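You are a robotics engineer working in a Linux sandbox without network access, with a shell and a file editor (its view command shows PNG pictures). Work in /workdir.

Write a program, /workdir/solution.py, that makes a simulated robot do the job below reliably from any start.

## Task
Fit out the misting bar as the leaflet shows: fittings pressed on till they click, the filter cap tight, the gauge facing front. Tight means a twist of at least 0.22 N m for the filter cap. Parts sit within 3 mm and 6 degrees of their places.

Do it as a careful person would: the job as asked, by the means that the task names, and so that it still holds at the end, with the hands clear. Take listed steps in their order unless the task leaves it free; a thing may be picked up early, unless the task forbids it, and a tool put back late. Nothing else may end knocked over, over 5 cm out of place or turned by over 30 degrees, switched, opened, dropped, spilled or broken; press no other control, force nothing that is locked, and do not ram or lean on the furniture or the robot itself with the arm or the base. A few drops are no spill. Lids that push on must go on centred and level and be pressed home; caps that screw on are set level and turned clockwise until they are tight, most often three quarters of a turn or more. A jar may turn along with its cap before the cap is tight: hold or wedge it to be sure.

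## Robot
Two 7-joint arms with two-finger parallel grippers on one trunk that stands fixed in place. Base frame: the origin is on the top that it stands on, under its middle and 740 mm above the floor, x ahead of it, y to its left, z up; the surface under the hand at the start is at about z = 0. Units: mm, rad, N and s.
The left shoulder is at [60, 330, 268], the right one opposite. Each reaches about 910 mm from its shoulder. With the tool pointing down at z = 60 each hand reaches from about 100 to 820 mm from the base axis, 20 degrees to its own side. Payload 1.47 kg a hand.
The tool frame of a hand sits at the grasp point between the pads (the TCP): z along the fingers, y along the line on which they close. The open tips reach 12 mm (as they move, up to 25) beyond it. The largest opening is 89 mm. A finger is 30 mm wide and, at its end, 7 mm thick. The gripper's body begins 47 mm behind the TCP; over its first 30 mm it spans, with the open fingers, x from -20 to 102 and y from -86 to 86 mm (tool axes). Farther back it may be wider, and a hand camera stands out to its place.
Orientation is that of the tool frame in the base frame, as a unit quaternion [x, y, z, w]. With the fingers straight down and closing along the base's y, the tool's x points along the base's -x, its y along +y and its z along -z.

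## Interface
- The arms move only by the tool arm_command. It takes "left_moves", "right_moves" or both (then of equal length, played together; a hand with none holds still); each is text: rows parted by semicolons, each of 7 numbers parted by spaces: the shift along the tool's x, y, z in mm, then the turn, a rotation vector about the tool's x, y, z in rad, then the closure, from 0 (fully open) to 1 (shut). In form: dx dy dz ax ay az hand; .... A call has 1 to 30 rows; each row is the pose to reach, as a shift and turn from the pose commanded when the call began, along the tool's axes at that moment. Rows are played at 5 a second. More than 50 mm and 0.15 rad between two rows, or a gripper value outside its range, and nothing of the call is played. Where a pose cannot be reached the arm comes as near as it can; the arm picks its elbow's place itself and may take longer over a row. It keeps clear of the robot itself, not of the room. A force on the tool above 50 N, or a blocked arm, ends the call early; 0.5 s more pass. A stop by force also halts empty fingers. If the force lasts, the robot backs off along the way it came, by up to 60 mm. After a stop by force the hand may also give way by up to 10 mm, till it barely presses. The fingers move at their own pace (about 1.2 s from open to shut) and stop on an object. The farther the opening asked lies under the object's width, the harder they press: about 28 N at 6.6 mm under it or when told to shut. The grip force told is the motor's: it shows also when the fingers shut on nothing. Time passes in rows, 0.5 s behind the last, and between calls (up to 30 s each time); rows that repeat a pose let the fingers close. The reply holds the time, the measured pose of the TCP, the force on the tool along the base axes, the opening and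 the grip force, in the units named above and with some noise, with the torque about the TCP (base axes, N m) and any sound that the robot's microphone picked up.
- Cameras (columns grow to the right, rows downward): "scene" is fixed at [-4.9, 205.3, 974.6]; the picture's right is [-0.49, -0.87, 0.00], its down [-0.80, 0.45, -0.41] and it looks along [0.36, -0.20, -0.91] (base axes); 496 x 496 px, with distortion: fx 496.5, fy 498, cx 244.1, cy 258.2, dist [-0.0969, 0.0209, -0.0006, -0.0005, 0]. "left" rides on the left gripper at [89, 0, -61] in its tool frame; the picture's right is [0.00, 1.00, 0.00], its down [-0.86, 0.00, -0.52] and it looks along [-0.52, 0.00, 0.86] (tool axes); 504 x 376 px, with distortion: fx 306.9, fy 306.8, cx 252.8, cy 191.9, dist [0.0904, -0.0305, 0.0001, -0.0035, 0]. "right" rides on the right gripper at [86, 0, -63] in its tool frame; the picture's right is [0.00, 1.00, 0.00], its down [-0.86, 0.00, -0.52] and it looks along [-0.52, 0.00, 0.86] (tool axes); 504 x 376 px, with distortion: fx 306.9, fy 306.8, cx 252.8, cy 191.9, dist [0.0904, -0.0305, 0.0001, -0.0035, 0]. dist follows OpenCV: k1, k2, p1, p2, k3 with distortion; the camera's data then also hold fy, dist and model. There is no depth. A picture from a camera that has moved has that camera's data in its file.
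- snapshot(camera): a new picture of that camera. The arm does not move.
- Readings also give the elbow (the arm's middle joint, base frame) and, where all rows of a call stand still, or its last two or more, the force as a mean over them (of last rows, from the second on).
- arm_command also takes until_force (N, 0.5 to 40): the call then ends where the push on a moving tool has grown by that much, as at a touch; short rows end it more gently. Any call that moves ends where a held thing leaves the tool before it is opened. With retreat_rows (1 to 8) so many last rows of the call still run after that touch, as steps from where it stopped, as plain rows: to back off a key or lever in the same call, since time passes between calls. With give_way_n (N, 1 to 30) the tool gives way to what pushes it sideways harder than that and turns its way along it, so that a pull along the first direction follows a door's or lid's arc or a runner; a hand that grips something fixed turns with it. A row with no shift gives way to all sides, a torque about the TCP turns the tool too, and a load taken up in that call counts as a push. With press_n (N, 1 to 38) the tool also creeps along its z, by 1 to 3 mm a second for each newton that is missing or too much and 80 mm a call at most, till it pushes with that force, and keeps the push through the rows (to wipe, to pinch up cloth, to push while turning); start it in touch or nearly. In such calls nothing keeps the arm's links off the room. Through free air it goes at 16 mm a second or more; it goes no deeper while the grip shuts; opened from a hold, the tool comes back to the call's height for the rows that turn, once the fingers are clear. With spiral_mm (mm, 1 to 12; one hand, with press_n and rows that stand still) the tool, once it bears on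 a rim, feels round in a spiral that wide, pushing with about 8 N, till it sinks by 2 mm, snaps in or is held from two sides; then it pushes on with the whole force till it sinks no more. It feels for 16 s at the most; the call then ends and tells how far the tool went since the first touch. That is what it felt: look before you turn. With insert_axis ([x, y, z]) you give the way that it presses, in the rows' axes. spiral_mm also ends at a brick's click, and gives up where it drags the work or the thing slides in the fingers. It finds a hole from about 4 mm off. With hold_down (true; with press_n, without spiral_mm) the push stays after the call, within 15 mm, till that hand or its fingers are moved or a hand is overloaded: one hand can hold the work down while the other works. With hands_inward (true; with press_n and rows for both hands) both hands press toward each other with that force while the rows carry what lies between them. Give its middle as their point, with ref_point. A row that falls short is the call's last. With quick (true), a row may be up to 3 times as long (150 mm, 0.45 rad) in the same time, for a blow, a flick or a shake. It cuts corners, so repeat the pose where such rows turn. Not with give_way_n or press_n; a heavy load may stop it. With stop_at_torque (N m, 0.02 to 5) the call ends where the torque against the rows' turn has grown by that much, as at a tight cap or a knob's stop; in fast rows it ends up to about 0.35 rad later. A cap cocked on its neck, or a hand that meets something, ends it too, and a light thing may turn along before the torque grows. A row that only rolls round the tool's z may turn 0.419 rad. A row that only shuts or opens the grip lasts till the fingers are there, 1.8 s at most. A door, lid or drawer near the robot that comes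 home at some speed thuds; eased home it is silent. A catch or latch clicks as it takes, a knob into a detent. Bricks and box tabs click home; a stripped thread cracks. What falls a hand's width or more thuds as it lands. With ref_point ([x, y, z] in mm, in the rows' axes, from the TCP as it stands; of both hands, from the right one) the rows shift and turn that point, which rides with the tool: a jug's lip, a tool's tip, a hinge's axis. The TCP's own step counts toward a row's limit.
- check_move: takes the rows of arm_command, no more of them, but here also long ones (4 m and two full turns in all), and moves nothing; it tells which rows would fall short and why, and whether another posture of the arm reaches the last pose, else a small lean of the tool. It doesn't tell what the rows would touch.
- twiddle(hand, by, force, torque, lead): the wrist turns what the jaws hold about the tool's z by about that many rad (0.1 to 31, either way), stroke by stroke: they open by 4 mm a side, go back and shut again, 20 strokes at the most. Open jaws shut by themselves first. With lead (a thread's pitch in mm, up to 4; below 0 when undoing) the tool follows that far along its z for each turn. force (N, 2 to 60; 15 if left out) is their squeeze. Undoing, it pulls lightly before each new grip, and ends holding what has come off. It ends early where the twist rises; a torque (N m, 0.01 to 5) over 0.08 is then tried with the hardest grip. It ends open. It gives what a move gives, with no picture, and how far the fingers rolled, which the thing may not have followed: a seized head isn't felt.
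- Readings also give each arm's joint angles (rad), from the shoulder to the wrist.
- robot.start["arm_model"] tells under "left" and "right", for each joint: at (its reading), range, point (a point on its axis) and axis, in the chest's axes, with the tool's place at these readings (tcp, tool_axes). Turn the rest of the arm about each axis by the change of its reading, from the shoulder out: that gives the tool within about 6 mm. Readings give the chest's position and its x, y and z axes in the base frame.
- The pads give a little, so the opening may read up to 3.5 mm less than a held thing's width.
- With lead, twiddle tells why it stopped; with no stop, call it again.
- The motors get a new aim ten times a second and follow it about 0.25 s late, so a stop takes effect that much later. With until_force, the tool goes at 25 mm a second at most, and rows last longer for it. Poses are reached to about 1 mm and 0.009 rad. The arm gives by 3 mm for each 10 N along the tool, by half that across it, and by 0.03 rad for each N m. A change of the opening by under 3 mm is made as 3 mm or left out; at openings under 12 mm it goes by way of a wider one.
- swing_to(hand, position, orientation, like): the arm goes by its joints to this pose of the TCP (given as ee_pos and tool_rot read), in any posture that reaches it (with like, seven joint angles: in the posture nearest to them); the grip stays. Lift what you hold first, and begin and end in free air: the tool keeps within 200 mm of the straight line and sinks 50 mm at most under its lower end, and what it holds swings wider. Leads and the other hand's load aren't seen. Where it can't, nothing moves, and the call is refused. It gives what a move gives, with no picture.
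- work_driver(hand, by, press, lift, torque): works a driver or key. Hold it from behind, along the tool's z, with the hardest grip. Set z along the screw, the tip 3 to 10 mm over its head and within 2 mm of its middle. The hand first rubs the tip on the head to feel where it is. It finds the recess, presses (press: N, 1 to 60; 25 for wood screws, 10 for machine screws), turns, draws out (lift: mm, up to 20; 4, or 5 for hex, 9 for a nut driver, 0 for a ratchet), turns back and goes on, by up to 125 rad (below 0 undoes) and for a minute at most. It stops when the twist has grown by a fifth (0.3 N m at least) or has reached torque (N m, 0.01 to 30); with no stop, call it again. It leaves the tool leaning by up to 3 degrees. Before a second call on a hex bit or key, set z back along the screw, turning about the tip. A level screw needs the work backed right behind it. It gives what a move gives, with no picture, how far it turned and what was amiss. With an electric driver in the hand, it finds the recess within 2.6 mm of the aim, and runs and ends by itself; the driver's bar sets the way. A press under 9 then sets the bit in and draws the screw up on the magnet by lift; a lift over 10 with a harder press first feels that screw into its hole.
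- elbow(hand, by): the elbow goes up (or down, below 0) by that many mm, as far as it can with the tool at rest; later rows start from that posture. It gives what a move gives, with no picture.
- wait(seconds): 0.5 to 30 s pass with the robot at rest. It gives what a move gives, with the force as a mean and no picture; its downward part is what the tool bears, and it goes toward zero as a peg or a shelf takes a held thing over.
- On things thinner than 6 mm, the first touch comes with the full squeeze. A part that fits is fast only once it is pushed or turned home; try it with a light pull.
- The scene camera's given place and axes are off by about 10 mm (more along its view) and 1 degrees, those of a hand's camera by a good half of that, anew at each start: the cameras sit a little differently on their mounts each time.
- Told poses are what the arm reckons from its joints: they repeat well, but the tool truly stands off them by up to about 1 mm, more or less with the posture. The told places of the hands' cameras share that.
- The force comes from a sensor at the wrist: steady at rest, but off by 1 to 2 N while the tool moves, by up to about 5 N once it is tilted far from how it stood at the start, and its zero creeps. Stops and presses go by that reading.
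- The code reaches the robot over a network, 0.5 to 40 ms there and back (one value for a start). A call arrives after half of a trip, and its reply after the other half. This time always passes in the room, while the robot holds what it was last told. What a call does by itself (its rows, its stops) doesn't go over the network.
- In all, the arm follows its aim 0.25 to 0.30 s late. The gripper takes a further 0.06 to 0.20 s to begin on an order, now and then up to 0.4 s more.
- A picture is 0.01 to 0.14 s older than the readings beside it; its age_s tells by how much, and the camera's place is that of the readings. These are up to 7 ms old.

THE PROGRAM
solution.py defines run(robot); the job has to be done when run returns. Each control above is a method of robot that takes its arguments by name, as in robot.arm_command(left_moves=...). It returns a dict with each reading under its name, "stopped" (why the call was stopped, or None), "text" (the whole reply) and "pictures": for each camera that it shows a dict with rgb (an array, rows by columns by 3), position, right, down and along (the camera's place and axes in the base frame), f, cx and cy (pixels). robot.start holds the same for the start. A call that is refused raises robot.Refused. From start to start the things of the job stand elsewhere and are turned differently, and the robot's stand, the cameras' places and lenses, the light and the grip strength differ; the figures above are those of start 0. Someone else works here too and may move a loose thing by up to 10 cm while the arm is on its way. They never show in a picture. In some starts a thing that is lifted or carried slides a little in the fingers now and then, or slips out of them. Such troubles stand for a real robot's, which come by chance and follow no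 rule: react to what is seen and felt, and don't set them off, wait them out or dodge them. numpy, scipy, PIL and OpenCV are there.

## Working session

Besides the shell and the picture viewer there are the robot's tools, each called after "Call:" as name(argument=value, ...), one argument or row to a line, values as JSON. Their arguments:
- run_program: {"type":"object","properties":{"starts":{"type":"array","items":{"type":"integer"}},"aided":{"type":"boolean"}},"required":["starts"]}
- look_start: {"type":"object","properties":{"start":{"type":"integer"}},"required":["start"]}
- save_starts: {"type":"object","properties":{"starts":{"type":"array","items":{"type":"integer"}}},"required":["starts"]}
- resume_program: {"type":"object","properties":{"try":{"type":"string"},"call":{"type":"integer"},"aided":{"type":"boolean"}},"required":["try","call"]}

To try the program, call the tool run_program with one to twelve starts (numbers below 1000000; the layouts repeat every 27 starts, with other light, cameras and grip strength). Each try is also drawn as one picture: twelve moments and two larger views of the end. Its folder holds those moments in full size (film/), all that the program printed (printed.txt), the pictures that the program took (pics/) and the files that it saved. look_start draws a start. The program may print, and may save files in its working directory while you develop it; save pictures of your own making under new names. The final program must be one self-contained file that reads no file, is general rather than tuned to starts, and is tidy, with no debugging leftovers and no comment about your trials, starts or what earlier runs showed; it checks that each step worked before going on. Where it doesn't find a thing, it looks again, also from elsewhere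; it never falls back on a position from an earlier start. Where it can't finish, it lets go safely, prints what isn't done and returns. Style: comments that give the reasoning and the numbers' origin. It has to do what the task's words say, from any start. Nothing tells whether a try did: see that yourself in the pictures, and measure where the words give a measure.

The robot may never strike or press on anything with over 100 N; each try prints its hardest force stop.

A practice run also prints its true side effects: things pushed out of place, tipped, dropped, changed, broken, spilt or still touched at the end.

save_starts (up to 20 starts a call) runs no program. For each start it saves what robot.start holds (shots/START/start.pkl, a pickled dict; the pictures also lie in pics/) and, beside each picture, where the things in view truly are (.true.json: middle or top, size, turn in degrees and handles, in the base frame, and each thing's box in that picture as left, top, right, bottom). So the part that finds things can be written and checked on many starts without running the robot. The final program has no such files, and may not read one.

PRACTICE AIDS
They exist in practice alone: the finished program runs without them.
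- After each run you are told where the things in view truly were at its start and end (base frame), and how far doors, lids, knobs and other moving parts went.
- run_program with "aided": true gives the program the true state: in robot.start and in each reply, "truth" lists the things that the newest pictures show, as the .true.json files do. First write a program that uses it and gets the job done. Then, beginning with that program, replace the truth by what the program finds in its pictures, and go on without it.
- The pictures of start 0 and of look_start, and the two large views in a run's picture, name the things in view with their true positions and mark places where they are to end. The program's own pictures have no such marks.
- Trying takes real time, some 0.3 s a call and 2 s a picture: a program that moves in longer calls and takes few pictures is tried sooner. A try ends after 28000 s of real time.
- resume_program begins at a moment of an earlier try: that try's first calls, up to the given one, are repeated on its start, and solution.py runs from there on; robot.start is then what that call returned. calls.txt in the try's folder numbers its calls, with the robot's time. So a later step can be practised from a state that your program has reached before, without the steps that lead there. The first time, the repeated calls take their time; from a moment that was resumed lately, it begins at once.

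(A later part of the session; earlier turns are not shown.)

View /workdir/view/a.png

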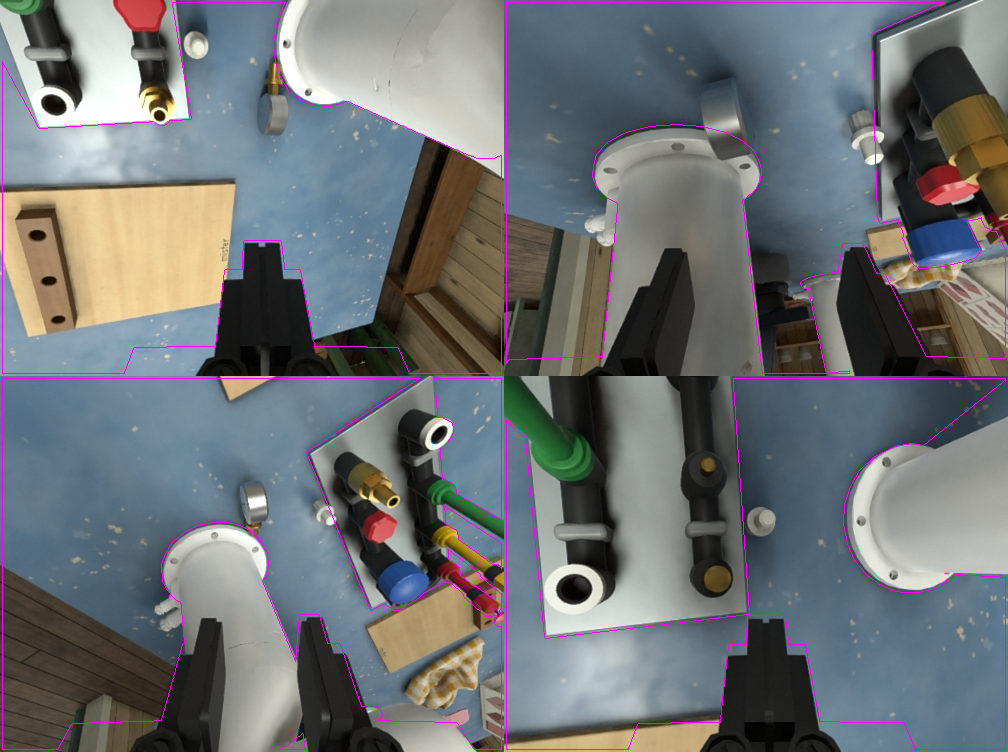

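```bash
cd /workdir; cat src/h_job.py
```

```text
# --------------------------------------------------------------------------------------
# The job.
# --------------------------------------------------------------------------------------

# Where a part goes, in the stand's frame: its foot when home; how far above that the foot first
# meets the mouth, is surely inside it, and is let go; the yaws that will do; and the push that
# may be used to get it there. That stays under the 15 N at which a chamfer shoves the stand aside,
# but a nozzle is tight from its mouth on, and takes up to half of its fit's 45 N before it holds.
ANY_YAW = circle(24)
Seat = namedtuple("Seat", "foot mouth inside loose yaws push", defaults=(ANY_YAW, 13))
SPIGOT_HOME, NOZZLE_DEPTH = 37.2, 9.2


def socket(x, y):
    return Seat((x, y, SPIGOT_HOME), RING_TOP - SPIGOT_HOME, 7.0, 2.0)


SEATS = {  # in the leaflet's order
    **{f"{colour} riser": socket(RINGS[colour], ROW) for colour in RISERS},
    **{f"{colour} nozzle": Seat((RINGS[colour], ROW, SPIGOT_HOME + tall - NOZZLE_DEPTH), NOZZLE_DEPTH, 6.0, 1.0, push=22) for colour, tall in RISERS.items()},
    "stopper": socket(RINGS["white"], ROW),
    "screen": Seat((HOUSING, -ROW, 35), 39, 34, 18),
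    "cap": Seat((HOUSING, -ROW, 63), 22, 13, 7),  # it passes over the screen and bears 10 mm above home
    "coupling": Seat((INLET, -ROW, 44), 18, 13.5, 10),
    "tap": Seat((TAP_STEM, -ROW, 47), 10.5, 5.5, 2.0, circle(6)),
    "gauge": socket(GAUGE_SOCKET, -ROW),
}
NEEDS = {**{f"{colour} nozzle": f"{colour} riser" for colour in RISERS}, "cap": "screen"}
AWKWARD = 7.0  # the cost of a plan with a level hand, or with several joints near their limits
SIGHTING_GAP = 20.0  # between a foot and its mouth, so that pictures from the side tell them apart
HARDEST_PUSH = 46.5  # push fits take up to 45 N, and the arm stops itself at 50
PITCH, STROKE = 3.0, -150 * DEG  # the cap's thread; clockwise from above
TIGHT = 0.36  # N m: well over the 0.22 asked for, and under the 0.6 at which the pads slip


# For turning the gauge: the pads on its two faces, 5 mm past the middle of the dial.
DIAL_HOLDS = [Hold(pose(DIAL[:3, 3]) @ turn(UP, flip) @ turn(Y, lean * DEG) @ pose(UP * (5 + tip_reach(20))) @ FINGERS_DOWN, 20, 32, 32, 0)
              for lean in (0, -20, 20, -35, 35) for flip in (0, np.pi)]


class Fitter(Bench):
    """Takes the parts to the stand and makes them fast."""

    def __init__(self, robot):
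        super().__init__(robot)
        self.yaws = {name: seat.yaws for name, seat in SEATS.items()}

    def home(self, part, rise=0.0):
        return self.stand.pose @ pose(np.add(SEATS[part.name].foot, rise * UP))

    def seat_goals(self, part):
        """The poses in which a part may be let go on the stand, and their costs. Where the
        fingers can't follow a spigot all the way in, it drops the rest by itself."""
        rise, yaw = grid([0, 4, 7.5] if part.spigot else [0], self.yaws[part.name])
        return raised(self.home(part, SEATS[part.name].loose) @ turn(UP, yaw), rise), 0.25 * rise

    def arrive(self, way):
        """Goes to a perch straight above a way's pose, high enough to pass over the stand."""
        hand, hand.aim = way.hand, way.frame @ way.hold.tool
        joints = hand.chain.perch(way.joints, OVER_STAND - HOVER - min(way.frame[2, 3], (way.frame @ way.hold.tool)[2, 3] - 25))
        if not (self.go(hand, joints) or self.go(hand, way.joints)):
            raise Setback(f"no free way for the {hand.side} hand")
        if hand.part is None:
            hand.grip(way.opening)

    def leave(self):
        self.hand.rise(OVER_STAND + 25 - min(self.hand.pose[2, 3], self.hand.foot_height + 25))

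    # ---- Taking and carrying

    def get_down_to(self, part, way):
        """Lowers a hand to its pose on a loose part, with two more looks on the way; returns that pose."""
        hand = way.hand
        part.pose, hand.taken = way.frame, part
        self.arrive(way)
        for height in (45, 30):
            self.check_surroundings(part.middle, part)
            tool = part.pose @ way.hold.tool
            if self.space(hand, part).round_hand(tool[None], way.opening)[0] < -1:
                raise Setback(f"no room at the {part.name} after all")
            hand.lower(backed(tool, height))
        touched = hand.feel(tool, 4)
        if hand.pose[2, 3] > tool[2, 3] + 2.5:  # held up by something, or by the robot's care for itself
            raise Setback(f"the fingers don't get down to the {part.name}")
        if touched:
            hand.glide(raised(hand.pose, 0.7))
        return tool

    def nudge(self, part, way, shift):
        """Pushes a part over the table, too lightly to move the stand, and goes back the same way."""
        hand, start = way.hand, self.get_down_to(part, way)
        hand.feel(pose(shift) @ hand.pose, 4, 4)
        part.pose = pose((hand.pose - start)[:3, 3] * [1, 1, 0]) @ part.pose
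        hand.lower(raised(start, 1))
        hand.glide(backed(start, 30), 8)
        self.leave()
        self.find(part)

    def take(self, part, way):
        hand, hold, tool = way.hand, way.hold, self.get_down_to(part, way)
        hand.grip(0)
        # The pads give by up to 3.5 mm, and a nozzle's hexagon may lie flats or corners out.
        if not -4.5 < hand.gap - hold.width < 3:
            raise Setback(f"the fingers did not close on the {part.name} as planned")
        # The pads centre and square the part; only its place along them is as it lay.
        slack = step_of(inverse(hand.pose) @ tool) * [1, 0, 1, 0, 1, 0]
        hand.part, hand.hold, hand.grasp, hand.origin = part, hold, twist(slack) @ inverse(hold.tool), part.pose
        part.pose, part.mounted = None, None
        self.link.sounds.clear()
        hand.glide(backed(hand.pose, 30), 8)
        self.leave()

    def bring_over(self, goals, level, focus=None):
        """Takes what is held over the best of the goals that `goals()` gives, and down till its
        origin is at a level. Returns that goal, the opening to let go with and a last picture."""
        hand, part = self.hand, self.hand.part
        for _ in range(3):
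            # What was planned with 1 mm to spare still holds when the grasp is that much off.
            way, = best_ways(hand, self.space(hand), [hand.hold._replace(tool=inverse(hand.grasp))], *goals(), MARGIN - 2.5)
            if way is None:
                break
            chosen = np.abs(goals()[0] - way.frame).sum((1, 2)).argmin()
            self.arrive(way)
            try:
                self.check_surroundings(way.frame[:3, 3], focus)
                hand.lower(raised(goals()[0][chosen], level - way.frame[2, 3]) @ inverse(hand.grasp))
                view = self.check_surroundings(way.frame[:3, 3], focus)
                return goals()[0][chosen], way.opening, view
            except Moved as trouble:
                self.leave()
                self.catch_up(trouble.things)
                self.park(self.other(hand))
                self.hand = hand
        raise Setback(f"the {part.name} can't be brought to its place as it is held")

    def sight_load(self, own_view):
        """Measures how the held part stands over its seat. The hand's own camera sees it too
        nearly from above for that, so the other hand looks from new sides till the foot's place
        is sure. Returns False if it can't be made out; it then keeps the grasp it was thought to have."""
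        hand, part, others = self.hand, self.hand.part, self.things(self.stand)
        taken, grasp = [own_view], hand.grasp
        usable = list(filter(None, [own_view.of_load(part, self.stand, others)]))
        try:
            while len(taken) < 5 and (view := self.watch(taken)):
                taken.append(view)
                usable += filter(None, [view.of_load(part, self.stand, others)])
                if len(usable) >= 2:
                    found, score = locate_load(usable, part, hand.grasp)
                    grasp = found if score > MATCHED else hand.grasp
                    if len(usable) >= 3 and score > 0.35 and doubt(usable, part.shape, grasp) < 0.3:
                        break
        finally:
            self.park(self.other(hand))
        seen, hand.grasp = grasp is not hand.grasp, grasp
        return seen

    def set_down(self, tool, hardest):
        """Lowers what is held by touch; returns how far the hand stays above the pose given.
        Stopped in a chamfer, it gives way to the side and pushes on, ever harder up to a limit."""
        hand = self.hand
        free = hand.force
        for force in (7, 7, *range(7, hardest, 3), *[hardest] * 3) if hand.feel(tool, 4, 2) and hardest else ():
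            push, above = hand.force - free, hand.pose[2, 3] - tool[2, 3]
            if above < 1 or self.clicked():
                break
            hand.shift(0.25 * push * [1, 1, 0] - min(0.5 * (force - push[2]), 2.5) * UP)
        if length(hand.force - free) > 3:
            hand.relax()
        return hand.pose[2, 3] - tool[2, 3]

    def let_go(self, opening):
        hand = self.hand
        hand.grip(max(opening, hand.gap + 6))
        part, hand.part = hand.part, None
        if part is not None and part.mounted is None:
            part.pose = hand.pose @ hand.grasp
        hand.glide(raised(hand.pose, 20), 8)
        self.leave()
        if part is not None and self.space(hand).round_hand(hand.pose[None], 0)[0] > 0:
            hand.grip(0)
            if hand.gap > 8:  # it has toppled and wedged itself between the pads
                hand.part, part.pose, part.mounted = part, None, None
                raise Setback(f"the {part.name} has not left the fingers")

    def lay_down(self, frames):
        """Puts what is held down in one of these poses, on the table or in a rack."""
        hand, part = self.hand, self.hand.part
        racked = part.spigot > 0 and frames[0, 2, 2] > 0.96 and Space(self.things()).ground(frames[0, :3, 3]) == RACK_TOP
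        goal, opening, _ = self.bring_over(lambda: (frames, 0.0), frames[0, 2, 3] + 10 + part.spigot * racked)
        if self.set_down(raised(goal, 0 if racked else -25) @ inverse(hand.grasp), 13 * racked) > (8 if racked else 33):
            self.leave()
            raise Setback(f"the {part.name} can't be put down there")
        self.let_go(opening)
        self.find(part)

    def insert(self, part):
        """Lowers what is held into its seat as far as it goes without force, and lets go."""
        hand, seat = self.hand, SEATS[part.name]
        mouth = seat.foot[2] + seat.mouth
        for attempt in range(5):
            goal, opening, view = self.bring_over(lambda: self.seat_goals(part), mouth + SIGHTING_GAP, self.stand)
            seen = self.sight_load(view)
            tool = goal @ inverse(hand.grasp)
            if not seen:  # another side is tried before it goes by touch alone
                hand.mishaps.append(hand.aim)
            # A part that has slid far in the fingers needs a new plan and a new look.
            as_planned = angle(tool[:3, 2], hand.pose[:3, 2]) < 8 * DEG and self.space(hand).round_hand(tool[None], hand.gap)[0] > MARGIN - 3
            if as_planned and (seen or attempt > 0):
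                hand.lower(raised(tool, mouth + 5 - goal[2, 3]))
                short = self.set_down(tool, seat.push)
                if short < 1.5 or goal[2, 3] + short < seat.foot[2] + seat.inside or self.clicked():
                    part.mounted = inverse(self.stand.pose) @ raised(goal, short)
                    self.restack()
                    if part.name == "cap":
                        self.start_thread(part, opening)
                    return self.let_go(opening)
                hand.mishaps.append(hand.aim)
            self.leave()
        raise Setback(f"the {part.name} does not find its seat")

    def start_thread(self, cap, opening):
        """Up to a quarter turn under a light push, so that the cap has caught before it is let go."""
        hand = self.hand
        free, = free_turns(hand, self.space(hand, cap), hand.pose[None], hand.joints[None], np.array([opening]), cap.middle, -90 * DEG)
        hand.shift(-2.5 * UP)
        hand.swivel(-free, cap.middle, stop_at_torque=0.25)

    def lay_out(self, part, limit, hemmed_in):
        """A plan to lay a part out anew, so that it can then be mounted for less than the limit:
        the way to take it and the poses to put it in. None if there is no such plan."""
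        plans = []
        if limit == np.inf:
            part.holds += chance_holds(self, part)
        if not can_be_held(self, part):
            return None
        for rest in resting_poses(self, part):
            way = best_move(self, part, part.pose, rest @ part.twins)
            then = way and best_move(self, part, rest, *self.seat_goals(part))
            if then and max(way.cost, then.cost) < limit:
                plans.append((way.cost + then.cost, way, rest @ part.twins))
            if len(plans) == 4:
                break
        if not plans and hemmed_in:  # then it is just fetched out into the open as it lies
            for place in free_places(self, part, part.middle):
                frames = put_at(place + 6 * UP, part, turn(UP, circle(12)) @ part.pose)
                way = best_move(self, part, part.pose, (frames[:, None] @ part.twins).reshape(-1, 4, 4))
                plans += [(way.cost, way, (frames[:, None] @ part.twins).reshape(-1, 4, 4))] if way else []
        return min(plans, key=lambda plan: plan[0])[1:] if plans else None

    def mount(self, part):
        """Brings a part to its seat. If it lies badly, it is first laid out anew, or else a
        neighbour that is in the way; if the fingers get round neither, it is nudged."""
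        moved = []
        for _ in range(5):
            if part.name == "gauge":
                self.choose_yaws(part)
            way = best_move(self, part, part.pose, *self.seat_goals(part))
            if way is None or (way.cost > AWKWARD and part not in moved):
                near = [p for p in self.parts if p.pose is not None and p.mounted is None and length(p.middle - part.middle) < 110]
                near = [part] if way else sorted(set(near) - set(moved) | {part}, key=lambda p: length(p.middle - part.middle))
                plans = ((p, self.lay_out(p, way.cost - 1.5 if way else np.inf, not way and p not in moved)) for p in near)
                mover, plan = next(((p, plan) for p, plan in plans if plan), (None, None))
                if plan:
                    self.take(mover, plan[0])
                    self.lay_down(plan[1])
                    moved.append(mover)
                    continue
            if way:
                self.take(part, way)
                return self.insert(part)
            if not (plan := best_nudge(self, part)):
                break
            self.nudge(part, *plan)
        part.whereabouts, part.pose = part.middle, None  # it may have been seen wrongly
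        raise Setback(f"the {part.name} can't be got hold of")

    # ---- Making fast

    def come_over(self, part, way):
        """Goes over a mounted part and sights the stand from there; returns the tool's goal."""
        self.arrive(way)
        before = self.stand.pose
        self.check_surroundings(part.middle, self.stand)
        return self.stand.pose @ inverse(before) @ way.frame @ way.hold.tool

    def touch_top(self, part):
        """Sets shut fingertips on a mounted part, and so finds out how high it stands. Returns
        their pose on it when it is home, or None if it is not in its seat after all."""
        seat = SEATS[part.name]
        way = self.best_way_on(part, pressing_holds(part), self.home(part) @ turn(UP, ANY_YAW))
        hand = way.hand
        tool = self.come_over(part, way)
        hand.lower(raised(tool, min(seat.mouth, 22) + 8))
        self.free = hand.force
        touched, above = hand.feel(raised(tool, -7), 3, 2), hand.pose[2, 3] - tool[2, 3]
        touched &= above > -4.2  # the tap's bare stem ends 5.5 mm under its grip's top
        part.mounted[2, 3] = seat.foot[2] + above
        self.restack()
        if touched and above < seat.inside + 3:
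            return tool
        # It has gone, or it stands on the rim and is to be taken from there.
        part.whereabouts, part.pose, part.mounted = part.middle, part.pose if touched else None, None

    def in_seat(self, part):
        found = self.touch_top(part) is not None
        self.leave()
        return found

    def best_way_on(self, part, holds, frames):
        ways = [cheapest(best_ways(hand, self.space(hand, part), holds, frames, 0.4 * (hand is not self.hand))) for hand in self.hands]
        if not any(ways):
            raise Setback(f"no hand gets at the {part.name} on the stand")
        return cheapest(ways)

    def press(self, part):
        """Pushes a part home with the fingertips, in steps of about 5 N, till it clicks. The
        arm drifts sideways as it pushes, so each step also steers back onto the axis."""
        tool, hand = self.touch_top(part), self.hand
        if tool is None:
            raise Setback(f"the {part.name} is not in its seat")
        limit, lowest = (8, 1.2) if part.name == "screen" else (HARDEST_PUSH, -5)  # the screen only slides in
        start, given, stopped = hand.pose[:3, 3], np.zeros(3), None
        for _ in range(30):
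            push, height = hand.force - self.free, hand.pose[2, 3] - tool[2, 3]
            if self.clicked() or push[2] > limit or height < lowest:
                break
            step = (start - hand.pose[:3, 3] + 0.35 * push) * [1, 1, 0] - UP * min(3.5, (limit + 1.5 - push[2]) * 0.45)
            given += step
            if stopped := hand.shift(step):
                given[:] = 0  # a stop takes the push back by itself
                break
        # Without a click, it must have been at its height when home from the first, and stand firm there.
        firm = (stopped or push[2] > limit) and start[2] - tool[2, 3] < min(0.8, height + 1.2)
        done = height < 1.8 if part.name == "screen" else self.clicked() or firm
        hand.shift(10 * UP - given, 5)
        self.leave()
        if not done:
            raise Setback(f"the {part.name} did not click")

    def clicked(self):
        return any("snap" in sound or "click" in sound for sound in self.link.sounds)

    def ways_to_turn(self, part, holds, frames, by):
        """The ways to hold a part on the stand for a turn, each with how much of it it allows."""
        options = []
        for hand in self.hands:
            space = self.space(hand, part)
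            which, where, tools, opening, cost = clear_ways(space, holds, frames, 0.0)
            joints, strain = hand.chain.postures(tools, space, HOVER)
            cost += 0.3 * strain + 0.3 * (hand is not self.hand) + hand.distrust(tools)
            narrow = np.array([hold.narrow for hold in holds])[which]
            free = free_turns(hand, space, tools, joints, narrow, frames[0, :3, 3], by)
            options += [(Way(cost[k] + 3 * (abs(by) - free[k]), hand, holds[which[k]], frames[where[k]], joints[k], narrow[k]), free[k])
                        for k in np.flatnonzero(np.isfinite(cost) & (free > min(abs(by) - 0.01, 20 * DEG)))]
        return options

    def grip_to_turn(self, part, holds, by):
        """Takes hold of a mounted part in the way that allows most of a turn; returns that way
        and how far it allows."""
        options = self.ways_to_turn(part, holds, part.pose @ part.twins, by)
        if not options:
            if part.name == "gauge":  # it is still loose, and can be put in anew
                part.mounted = None
            raise Setback(f"no hand gets at the {part.name} to turn it")
        way, free = min(options, key=lambda option: option[0].cost)
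        tool = self.come_over(part, way)
        way.hand.lower(raised(tool, 25))
        way.hand.lower(tool, 4)
        way.hand.grip(0)
        if abs(way.hand.gap - way.hold.width) > 4:
            raise Setback(f"the fingers did not close on the {part.name}")
        return way, np.sign(by) * free

    def screw_on(self, cap):
        """Turns the cap down stroke by stroke till the twist rises, then degree by degree."""
        hold = Hold(pose(UP * (7 + tip_reach(48.4))) @ FINGERS_DOWN, 48.4, 57, 57, 0)
        _, stroke = self.grip_to_turn(cap, [hold], STROKE)
        hand = self.hand
        start, lowest = hand.pose, (self.home(cap, -1) @ hold.tool)[2, 3]
        slack, twist_now, turned = hand.torque, 0.0, 0.0
        hand.shift(-2.5 * UP)  # a light push lets the thread take
        while twist_now < TIGHT and turned < 5.5 * 2 * np.pi:
            sink = min(-stroke / (2 * np.pi) * PITCH, max(hand.pose[2, 3] - lowest, 0))
            if hand.roll(-stroke, sink, stop_at_torque=0.25):
                # A stop springs back a little, so the twist is read at rest.
                for _ in range(14):
                    hand.play([[0, 0, 0, 0, 0, 1 * DEG]] * 3)
                    twist_now = max(twist_now, hand.torque - slack)
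                    if twist_now > TIGHT:
                        break
            turned += angle(start[:3, 0], hand.pose[:3, 0])
            if twist_now > 0.27:  # tight enough, even if a weak grip slips before TIGHT
                break
            hand.grip(hold.narrow)
            hand.roll(-angle(start[:3, 0], hand.pose[:3, 0]), pace=0.4)
            hand.glide(pose((*start[:2, 3], hand.pose[2, 3]), start[:3, :3]))
            slack = hand.torque
            hand.grip(0)
        self.let_go(hold.narrow)
        if not self.in_seat(cap) or cap.mounted[2, 3] > SEATS["cap"].foot[2] + 2.5 or twist_now < 0.27:
            raise Setback(f"the cap is not tight and down: {twist_now:.2f} N m")

    def read_dial(self, gauge):
        """The gauge's pose by a close look, with the side that shows the needle as its face."""
        across = gauge.pose[:3, 1]
        views = self.look_with_either(carry(gauge.pose, DIAL[:3, 3]), 190, 2, dislike=lambda sights: 8 * np.maximum(0.6 - np.abs(sights @ across), 0))
        others = self.things(gauge)
        frames = [fit(views, gauge.shape, gauge.pose @ turn(UP, by * DEG), np.array([1, 1, 2, 0.01, 0.01, 0.3]), others) for by in (0, -25, 25)]
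        frame = max(frames, key=lambda frame: agreement(views, gauge.shape, frame, others)[0])
        votes = []
        for view in views:
            sign = 1 if (view.eye - frame[:3, 3]) @ frame[:3, 1] < 0 else -1
            face = frame @ turn(UP, np.pi * (sign < 0)) @ DIAL @ pose(10 * UP)
            if unit(view.eye - face[:3, 3]) @ face[:3, 2] > 0.33:
                # The needle is at least 19 % darker than the dial; the plain back varies by 2 %.
                votes.append(sign * (needle_contrast(view, face) - 0.07))
        if not votes or agreement(views, gauge.shape, frame, others)[0] < 0.24:
            raise Setback("the gauge's dial can't be made out")
        return frame @ turn(UP, np.pi * (sum(votes) < 0))

    def choose_yaws(self, gauge):
        """The gauge is turned to the front once it is in its socket. Close to a column that can
        be done only from some yaws, and then its face has to be known before it is taken."""
        def turnable(yaw):
            return self.ways_to_turn(gauge, DIAL_HOLDS, self.home(gauge, 2) @ turn(UP, [yaw]), -yaw)

        yaws = [yaw for sense in (1, -1) for yaw in takewhile(turnable, sense * ANY_YAW[1:13])]
        if len(yaws) < 24:
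            self.yaws["gauge"], gauge.pose = yaws or [0], self.read_dial(gauge)

    def note_yaw(self, gauge, yaw):
        gauge.mounted = pose(gauge.mounted[:3, 3]) @ turn(UP, yaw)
        self.restack()

    def face_front(self, gauge):
        """Turns the gauge, still loose in its socket. Pictures give its yaw only to 8 degrees,
        but flat pads on its two faces square it exactly. So the hand's yaw is taken for the
        gauge's, and the last look only shows that the face is in front and not the back."""
        squared = False
        for _ in range(6):
            yaw = heading((inverse(self.stand.pose) @ self.read_dial(gauge))[:3, 0])
            self.note_yaw(gauge, yaw)
            if squared and abs(yaw) < 20 * DEG:
                return
            way, free = self.grip_to_turn(gauge, DIAL_HOLDS, -yaw)
            hand = way.hand

            def held_yaw(near):
                held = inverse(self.stand.pose) @ hand.pose @ inverse(way.hold.tool)
                return near + (heading(held[:3, 0]) - near + np.pi / 2) % np.pi - np.pi / 2

            yaw = held_yaw(yaw)
            by = np.clip(-yaw, -abs(free) - 2 * DEG, abs(free) + 2 * DEG)
            hand.swivel(by, gauge.middle, stop_at_torque=0.2)
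            yaw = held_yaw(yaw + by)
            squared = abs(yaw) < 1.5 * DEG
            self.note_yaw(gauge, yaw)
            self.let_go(way.opening)
        raise Setback("the gauge does not turn to the front")

    # ---- Setbacks

    def ways_back(self):
        """Where what is held may be put: upright where it stood, or else on a free place with the
        hand leaning as when it took it, which is sure to keep the fingers off the table."""
        hand, part = self.hand, self.hand.part
        if hand.origin[2, 2] > 0.96 and hand.origin[2, 3] < RACK_TOP:
            yield hand.origin @ part.twins
        for place in free_places(self, part, hand.origin[:3, 3]):
            yield put_at(place + 10 * UP, part, turn(UP, ANY_YAW) @ hand.origin @ hand.hold.tool @ hand.grasp)

    def free_hand(self):
        """Gets the hand empty and clear."""
        hand = self.hand
        if hand.part is None and hand.opening == 0 and hand.gap > 3:
            hand.grip(hand.gap + 8)
        hand.shift(10 * UP)
        self.leave()
        for frames in self.ways_back() if hand.part else ():
            try:
                return self.lay_down(frames)
            except Setback:
                if hand.part is None:
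                    return
        if hand.part:
            place = next(free_places(self, hand.part, hand.pose[:3, 3]), hand.origin[:3, 3])
            hand.play(hand.rows_to(pose((place - carry(hand.pose @ hand.grasp, hand.part.shape.middle)) * [1, 1, 0]) @ hand.pose, 30))
            hand.feel(raised(hand.pose, -hand.foot_height - 10), 3, 12)
            self.let_go(hand.hold.narrow)

    def recover(self, part, trouble):
        """Frees the hand and finds out where the things now are that were being handled."""
        hand, moved = self.hand, getattr(trouble, "things", [])
        hand.mishaps += [] if moved else [hand.aim]
        self.free_hand()
        self.catch_up(moved)
        if hand.taken in self.parts and hand.taken is not part and hand.taken.mounted is None:
            self.catch_up([hand.taken])
        hand.taken, seat = None, SEATS[part.name]
        place = part.whereabouts if part.pose is None else part.middle
        from_seat = np.inf if place is None else length((place - self.home(part)[:3, 3])[:2])
        if isinstance(trouble, (Slipped, Lost)) and part.pose is None and from_seat < 50:  # it may have dropped into its seat
            part.mounted = pose(np.add(seat.foot, seat.loose * UP))
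            self.restack()
        if part.mounted is not None:
            self.in_seat(part)
        elif part.pose is not None and part not in moved and from_seat > 3:
            self.find(part)

    def make_fast(self, part):
        """Takes a part from whatever state it is in to its finished one, as a piece of the stand."""
        if part.pose is None:
            self.find(part)
        if part.mounted is None:
            self.mount(part)
        if part.name == "gauge":
            self.face_front(part)
        if part.name == "cap":
            self.screw_on(part)
        else:
            self.press(part)
        part.mounted[2, 3] = SEATS[part.name].foot[2]
        self.stand.reshape(self.stand.shape.joined(part.shape, part.mounted))
        self.parts.remove(part)

    def fit_out(self, part):
        """Does a part's step, taking it up again after each setback; returns whether it is done."""
        self.link.sounds.clear()
        self.steady.clear()
        for hand in self.hands:
            hand.mishaps.clear()
        trouble, searches = None, 0
        for _ in range(10):
            try:
                if trouble:
                    self.recover(part, trouble)
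                self.make_fast(part)
                return True
            except (Setback, self.robot.Refused) as setback:
                trouble = setback
                print(f"{part.name}: {trouble}")
                searches += isinstance(trouble, Lost)
                if searches == 3:
                    break
        self.free_hand()
        return False

    def work(self, undone):
        """Does the job, and strikes each part off the list once it is fast."""
        for part in self.parts:
            part.holds = holds_on(part)
        self.survey()
        parts = {part.name: part for part in self.parts}
        for last_chance in (False, True):  # what failed in its turn may have room once the other parts are gone
            for name in list(undone):
                if NEEDS.get(name) not in undone and self.fit_out(parts[name]):
                    undone.remove(name)
                    if last_chance:
                        print(f"{name}: fitted later than the leaflet has it")
        for hand in self.hands:
            self.park(hand)


def run(robot):
    undone = list(SEATS)
    try:
        Fitter(robot).work(undone)
    except (Setback, robot.Refused) as trouble:
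        print(f"Stopped: {trouble}")
    print("Not done: " + ", ".join(undone) if undone else "The misting bar is fitted out.")
```

```bash
cd /workdir; cat src/f_bench.py
```

```text
# --------------------------------------------------------------------------------------
# Knowing the table: the first survey, and keeping up with things that get moved.
# --------------------------------------------------------------------------------------

# Heights that the hands stay over while things are unaccounted for: the leaflet, the
# stand with its tallest riser and nozzle, and a riser in its rack.
OVER_LEAFLET, OVER_STAND, OVER_PARTS = 270.0, 210.0, 145.0
# How far a thing at rest may be from where it was seen: if it was left alone, and if nudged.
STAYED, NUDGED = np.array([2, 2, 1e-3, 1e-6, 1e-6, 0.5]), np.array([4, 4, 1e-3, 1e-6, 1e-6, 3])  # turns in mm at its far end
# The places that a search of the whole table looks at: its middle, then its rear and far sides.
SWEEP = np.array([(x, side * y, 0.) for x, y in ((300, 150), (300, 420), (30, 150), (30, 480), (540, 330)) for side in (1, -1)])
# The least merit of a real find. Steel scores low, and white has many look-alikes.
ENOUGH_MERIT = {"gauge": 0.3, "screen": 0.3, "stopper": 0.5, "leaflet": 0.33}


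def believable(thing, score):
    return score > ENOUGH_MERIT.get(thing.name, 0.38)


class Bench:
    """The two hands and all that is known of the table. One hand works at a time."""

    def __init__(self, robot):
        self.robot, self.link = robot, Link(robot)
        self.hands = [Hand(side, self.link) for side in ("left", "right")]
        self.hand = self.hands[1]  # the one at work
        self.stand, self.boards, self.leaflet, self.parts = make_things()
        self.columns = Thing("columns", columns_shape(), [])
        self.columns.pose, self.clutter, self.floor = pose(), [], OVER_LEAFLET
        self.steady = set()  # things that were doubted at a glance and then found where they were

    def things(self, *but):
        everything = (self.stand, self.leaflet, self.columns, *self.boards, *self.clutter, *self.parts)
        return [thing for thing in everything if thing.pose is not None and thing not in but]

    def other(self, hand):
        return self.hands[hand is self.hands[0]]

    def space(self, hand, *but, parked=True):
        """What a hand has to keep clear of, with the other arm at rest or else where it is."""
        other = self.other(hand)
        joints = other.rest_posture() if parked else other.joints
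        return Space(self.things(*but), floor=self.floor, arm=other.as_obstacle(joints))

    def park(self, hand):
        """Takes an arm to its rest; where there is no way, it first goes back the way it came."""
        while np.abs(hand.rest_posture() - hand.joints).max() > 0.2:
            space = self.space(hand, parked=False)
            if not (hand.travel(hand.rest_posture(), space) or hand.step_back(space)):
                raise Setback(f"the {hand.side} arm finds no way to its rest")
        hand.trail.clear()

    def go(self, hand, joints):
        """Makes a hand the one at work and takes it to a posture; returns whether it got there."""
        self.park(self.other(hand))
        self.hand = hand
        return hand.travel(joints, self.space(hand))

    def snap(self, hand):
        return View(self.robot.snapshot(camera=hand.side)["pictures"][hand.side], hand, self.hand)

    def look(self, hand, target, distance, count=1, dislike=lambda sights: 0):
        """Up to `count` pictures of a point from above and from different sides, from farther off if need be."""
        views, target = [], np.asarray(target, float)

        def rating(sights):
            alike = [np.maximum(0.7 - angle(sights, target - view.eye), 0) for view in views]
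            slant = angle(sights, -UP)
            return np.where(slant < 53 * DEG, 1.5 * slant ** 2 + dislike(sights) + 5 * np.max(alike, 0, initial=0), np.inf)

        for _ in range(count):
            postures = (joints for farther in (1, 1.2, 1.45)
                        for joints in hand.viewpoints(LOOKING_DOWN, target, [distance * farther], self.space(hand), rating))
            if any(self.go(hand, joints) for joints in postures):
                views.append(self.snap(hand))
        return views

    def side_views(self, earlier):
        """Postures in which the idle hand sees the working hand's load well: from low down and
        from a new side, past that hand and the stand, and not against the leaflet's drawings."""
        hand, watcher = self.hand, self.other(self.hand)
        points = carry(hand.pose @ hand.grasp, hand.part.inside[::3, :3])
        target = (points.mean(0) + (hand.pose @ hand.grasp)[:3, 3]) / 2
        gripper = Shape([block("none", corners[0], corners[-1]) for corners in np.sort(hand_corners(hand.gap), axis=1)])

        def meets(shape, frame, eye, reach=1):
            return struck(shape, carry(inverse(frame), eye), carry(inverse(frame), points), reach)

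        def rating(sights):
            slant = angle(sights, -UP)
            cost = np.where((slant > 40 * DEG) & (slant < 76 * DEG), ((slant - 63 * DEG) / (20 * DEG)) ** 2, np.inf)
            for k in np.flatnonzero(np.isfinite(cost)):
                eye = target - 250 * sights[k]
                cost[k] += 5 * np.mean(meets(gripper, hand.pose, eye) | meets(self.stand.shape, self.stand.pose, eye))
                cost[k] += np.mean(meets(self.leaflet.shape, self.leaflet.pose, eye, 4))
            for view in earlier:
                alike = sights @ unit(target - view.eye)
                cost += np.where(alike < 0.97, (2 if view.hand is hand else 4) * alike ** 4, np.inf)
            return cost

        return watcher.viewpoints(LOOKING_ACROSS, target, [225, 290, 370], self.space(watcher, parked=False), rating)

    def watch(self, earlier):
        """One more picture of the load, by the idle hand; None if that gets nowhere."""
        watcher = self.other(self.hand)
        for _ in range(2):  # from its rest it may get to a side that it can't get to directly
            if any(watcher.travel(joints, self.space(watcher, parked=False)) for joints in self.side_views(earlier)):
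                return self.snap(watcher)
            self.park(watcher)

    def look_with_either(self, target, distance, count=1, **options):
        """The same by the hand at work, unless it cannot, or is empty and the other much nearer."""
        far = [length(hand.chain.shoulder - target) - 200 * (hand is self.hand) - 1000 * bool(hand.part) for hand in self.hands]
        for k in np.argsort(far):
            views = self.look(self.hands[k], target, distance, count, **options)
            if views:
                return views
        return []

    def spot(self, views, thing, place=None, radius=190):
        """Searches the pictures for a thing, near a place or all over; returns whether it is found."""
        nearest = TABLE[0][0] if thing.flat else REAR_EDGE
        area = () if place is None else (np.maximum(place[:2] - radius, (nearest, -800)), place[:2] + radius)
        guess, thing.pose = thing.pose, None
        self.restack()
        frame, score = search(views, thing, self.things(), guess, *area) if views else (None, 0)
        if believable(thing, score):
            thing.pose = frame
            self.restack()
        return thing.pose is not None

    def restack(self):
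        """What is mounted goes with the stand."""
        for part in self.parts:
            if part.mounted is not None:
                part.pose = None if self.stand.pose is None else self.stand.pose @ part.mounted

    def find(self, thing):
        """Looks for a thing where it should be, then round that place, then over the whole table."""
        close = 320 if thing.flat else 230
        if thing.pose is not None:
            thing.whereabouts = thing.middle
            views = self.look_with_either(thing.middle, close, 3)
            frame, score = settle(views, thing, thing.pose, self.things(thing))
            if believable(thing, score) and apart(thing, frame, thing.pose) < 8:
                thing.pose = frame
            else:
                self.spot(views, thing, thing.whereabouts, 60)
        self.restack()
        floor = self.floor
        places = [thing.whereabouts] * (thing.whereabouts is not None) + list(SWEEP[:4] if thing.flat else SWEEP)
        try:
            for place in places:
                if thing.pose is None:
                    self.floor = max(floor, OVER_STAND if thing.flat else OVER_PARTS)
                    # The aim is a little different each time, so that a second search sees more.
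                    views = self.look_with_either((place + RANDOM.uniform(-25, 25, 3)) * [1, 1, 0], RANDOM.uniform(330, 380), 3)
                    self.follow_boards(views, thing)
                    if self.spot(views, thing, place, 230):
                        self.floor, place = floor, thing.middle
                        self.spot(self.look_with_either(place, close, 3) + views, thing, place, 190 if thing.flat else 60)
        finally:
            self.floor = floor
        if thing.pose is None:
            raise Lost(f"the {thing.name} is nowhere to be seen")

    def follow_boards(self, views, sought):
        """A part that has left its place may have taken its board along."""
        for board in self.boards * (not sought.flat):
            before, (share, shown) = board.pose, agreement(views, board.shape, board.pose)
            if shown > 1.2 and share < 0.35 and not self.spot(views, board, board.middle, 200):
                board.pose = before

    def catch_up(self, things):
        """Looks for things that may have left their places, the large ones first. A part that
        is lost holds up only its own step."""
        for thing in sorted(things, key=lambda thing: not thing.flat):
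            before = thing.pose
            if thing.flat and before is not None:
                thing.whereabouts, thing.pose = thing.middle, None
            try:
                self.find(thing)
                if before is not None and apart(thing, thing.pose, before) < 4:
                    self.steady.add(thing)
            except Lost:
                if thing.flat:
                    raise

    def still_there(self, view, thing, trust):
        """Fits a thing anew where it was last seen, and takes over that share of the change.
        False if the picture shows that place without it."""
        others, reach = self.things(thing), length(thing.shape.corners - thing.shape.middle).max()
        fits = []
        for spread in (STAYED, NUDGED):
            frame = fit([view], thing.shape, thing.pose, spread / [1, 1, 1, 1, 1, reach], others)
            fits.append((frame, *agreement([view], thing.shape, frame, others)))
        frame, share, shown = fits[int(fits[1][1] > fits[0][1] + 0.1)]
        if share > MATCHED and (thing.flat or apart(thing, frame, thing.pose) < 5):
            thing.pose = blend(thing.pose, frame, trust)
            self.restack()
            return True
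        return shown < 0.5 or thing in self.steady

    def check_surroundings(self, place, focus):
        """One picture from where the hand is, to see that the things near a place are still there.
        For the part in focus it counts a little less than the many pictures before it."""
        view = self.snap(self.hand)
        loose = [part for part in self.parts if part.pose is not None and part.mounted is None]
        near = [thing for thing in [self.stand, *loose] if length(thing.middle - place) < (260 if thing.flat else 130)]
        moved = [thing for thing in near if not self.still_there(view, thing, (thing is focus) * (1 if thing.flat else 0.3))]
        if moved:
            raise Moved(moved)
        return view

    def sightings(self, views):
        """The poses that single pictures give the stand, best first. Till the cameras are
        calibrated, pictures from different sides disagree too much to be used together."""
        found = sorted(((view, *sight_stand(view, self.stand)) for view in views), key=lambda f: -f[2])
        return [(view, frame) for view, frame, score in found if score > 0.4]

    def locate_stand(self, views):
        for y in (0, 250, -250, None):
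            for _, frame in self.sightings(views):
                self.stand.pose = levelled(frame)
                return
            views = [] if y is None else self.look_with_either((300, y, 0), 460, 2)
        raise Lost("the stand is nowhere to be seen")

    def adjust_camera(self, hand):
        """Calibrates a hand's camera on the stand; returns the pictures."""
        for _ in range(3):
            sightings = self.sightings(self.look(hand, self.stand.middle, 290, 5))
            views = [view for view, _ in sightings]
            if len(views) >= 3:
                reconcile(hand, sightings, self.stand)
                calibrate(hand, views, [self.stand])
                if all(agreement([view], self.stand.shape, self.stand.pose)[0] > 0.3 for view in views):
                    return views
            hand.correction = pose()
            self.locate_stand(views[-1:])
        raise Lost(f"the {hand.side} camera's pictures of the stand don't agree")

    def survey(self):
        """Finds the large things from high up, then each camera's true place, then the parts."""
        for hand in self.hands:
            hand.rise(350 - hand.pose[2, 3])
        views = [view for hand in self.hands[::-1] for y in (480, 250, 0) for view in self.look(hand, (360, y * hand.outward, 0), 480)]
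        self.locate_stand(views)
        if not self.spot(views, self.leaflet, np.array([560, self.stand.pose[1, 3]]), 300):
            self.leaflet.whereabouts = self.stand.middle + 280 * X
            self.find(self.leaflet)
        for hand, board in zip(self.hands, self.boards):
            if not self.spot(views, board, self.stand.middle + 330 * hand.outward * Y, 200):
                self.find(board)
        self.boards.sort(key=lambda board: -board.middle[1])  # they look alike, and a wide search finds either
        self.clutter, self.floor = [find_clutter(views, self.things())], OVER_PARTS
        for hand, board in zip(self.hands, self.boards):
            own = self.adjust_camera(hand) + self.look(hand, board.middle, 380, 4)
            choose_rack(own[-4:], board)
            calibrate(hand, own, [self.stand, board])
            hand.calibrated = True
            views += own
        self.clutter, middle = [], self.leaflet.middle[:2]
        self.leaflet.pose, _ = search(views, self.leaflet, self.things(), self.leaflet.pose, middle - 200, middle + 200)
        self.clutter = [find_clutter(views, self.things())]
        for part in self.parts:
            self.spot(views, part)
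        self.floor = 0.0
        # The tilt of a part that an edge props up takes a closer look.
        self.catch_up([part for part in self.parts if part.pose is None or not self.at_rest(part)])

    def at_rest(self, part):
        resting = laid_down(part, part.pose, Space(self.things(part)))
        return resting is not None and apart(part, resting, part.pose) < 0.5
```

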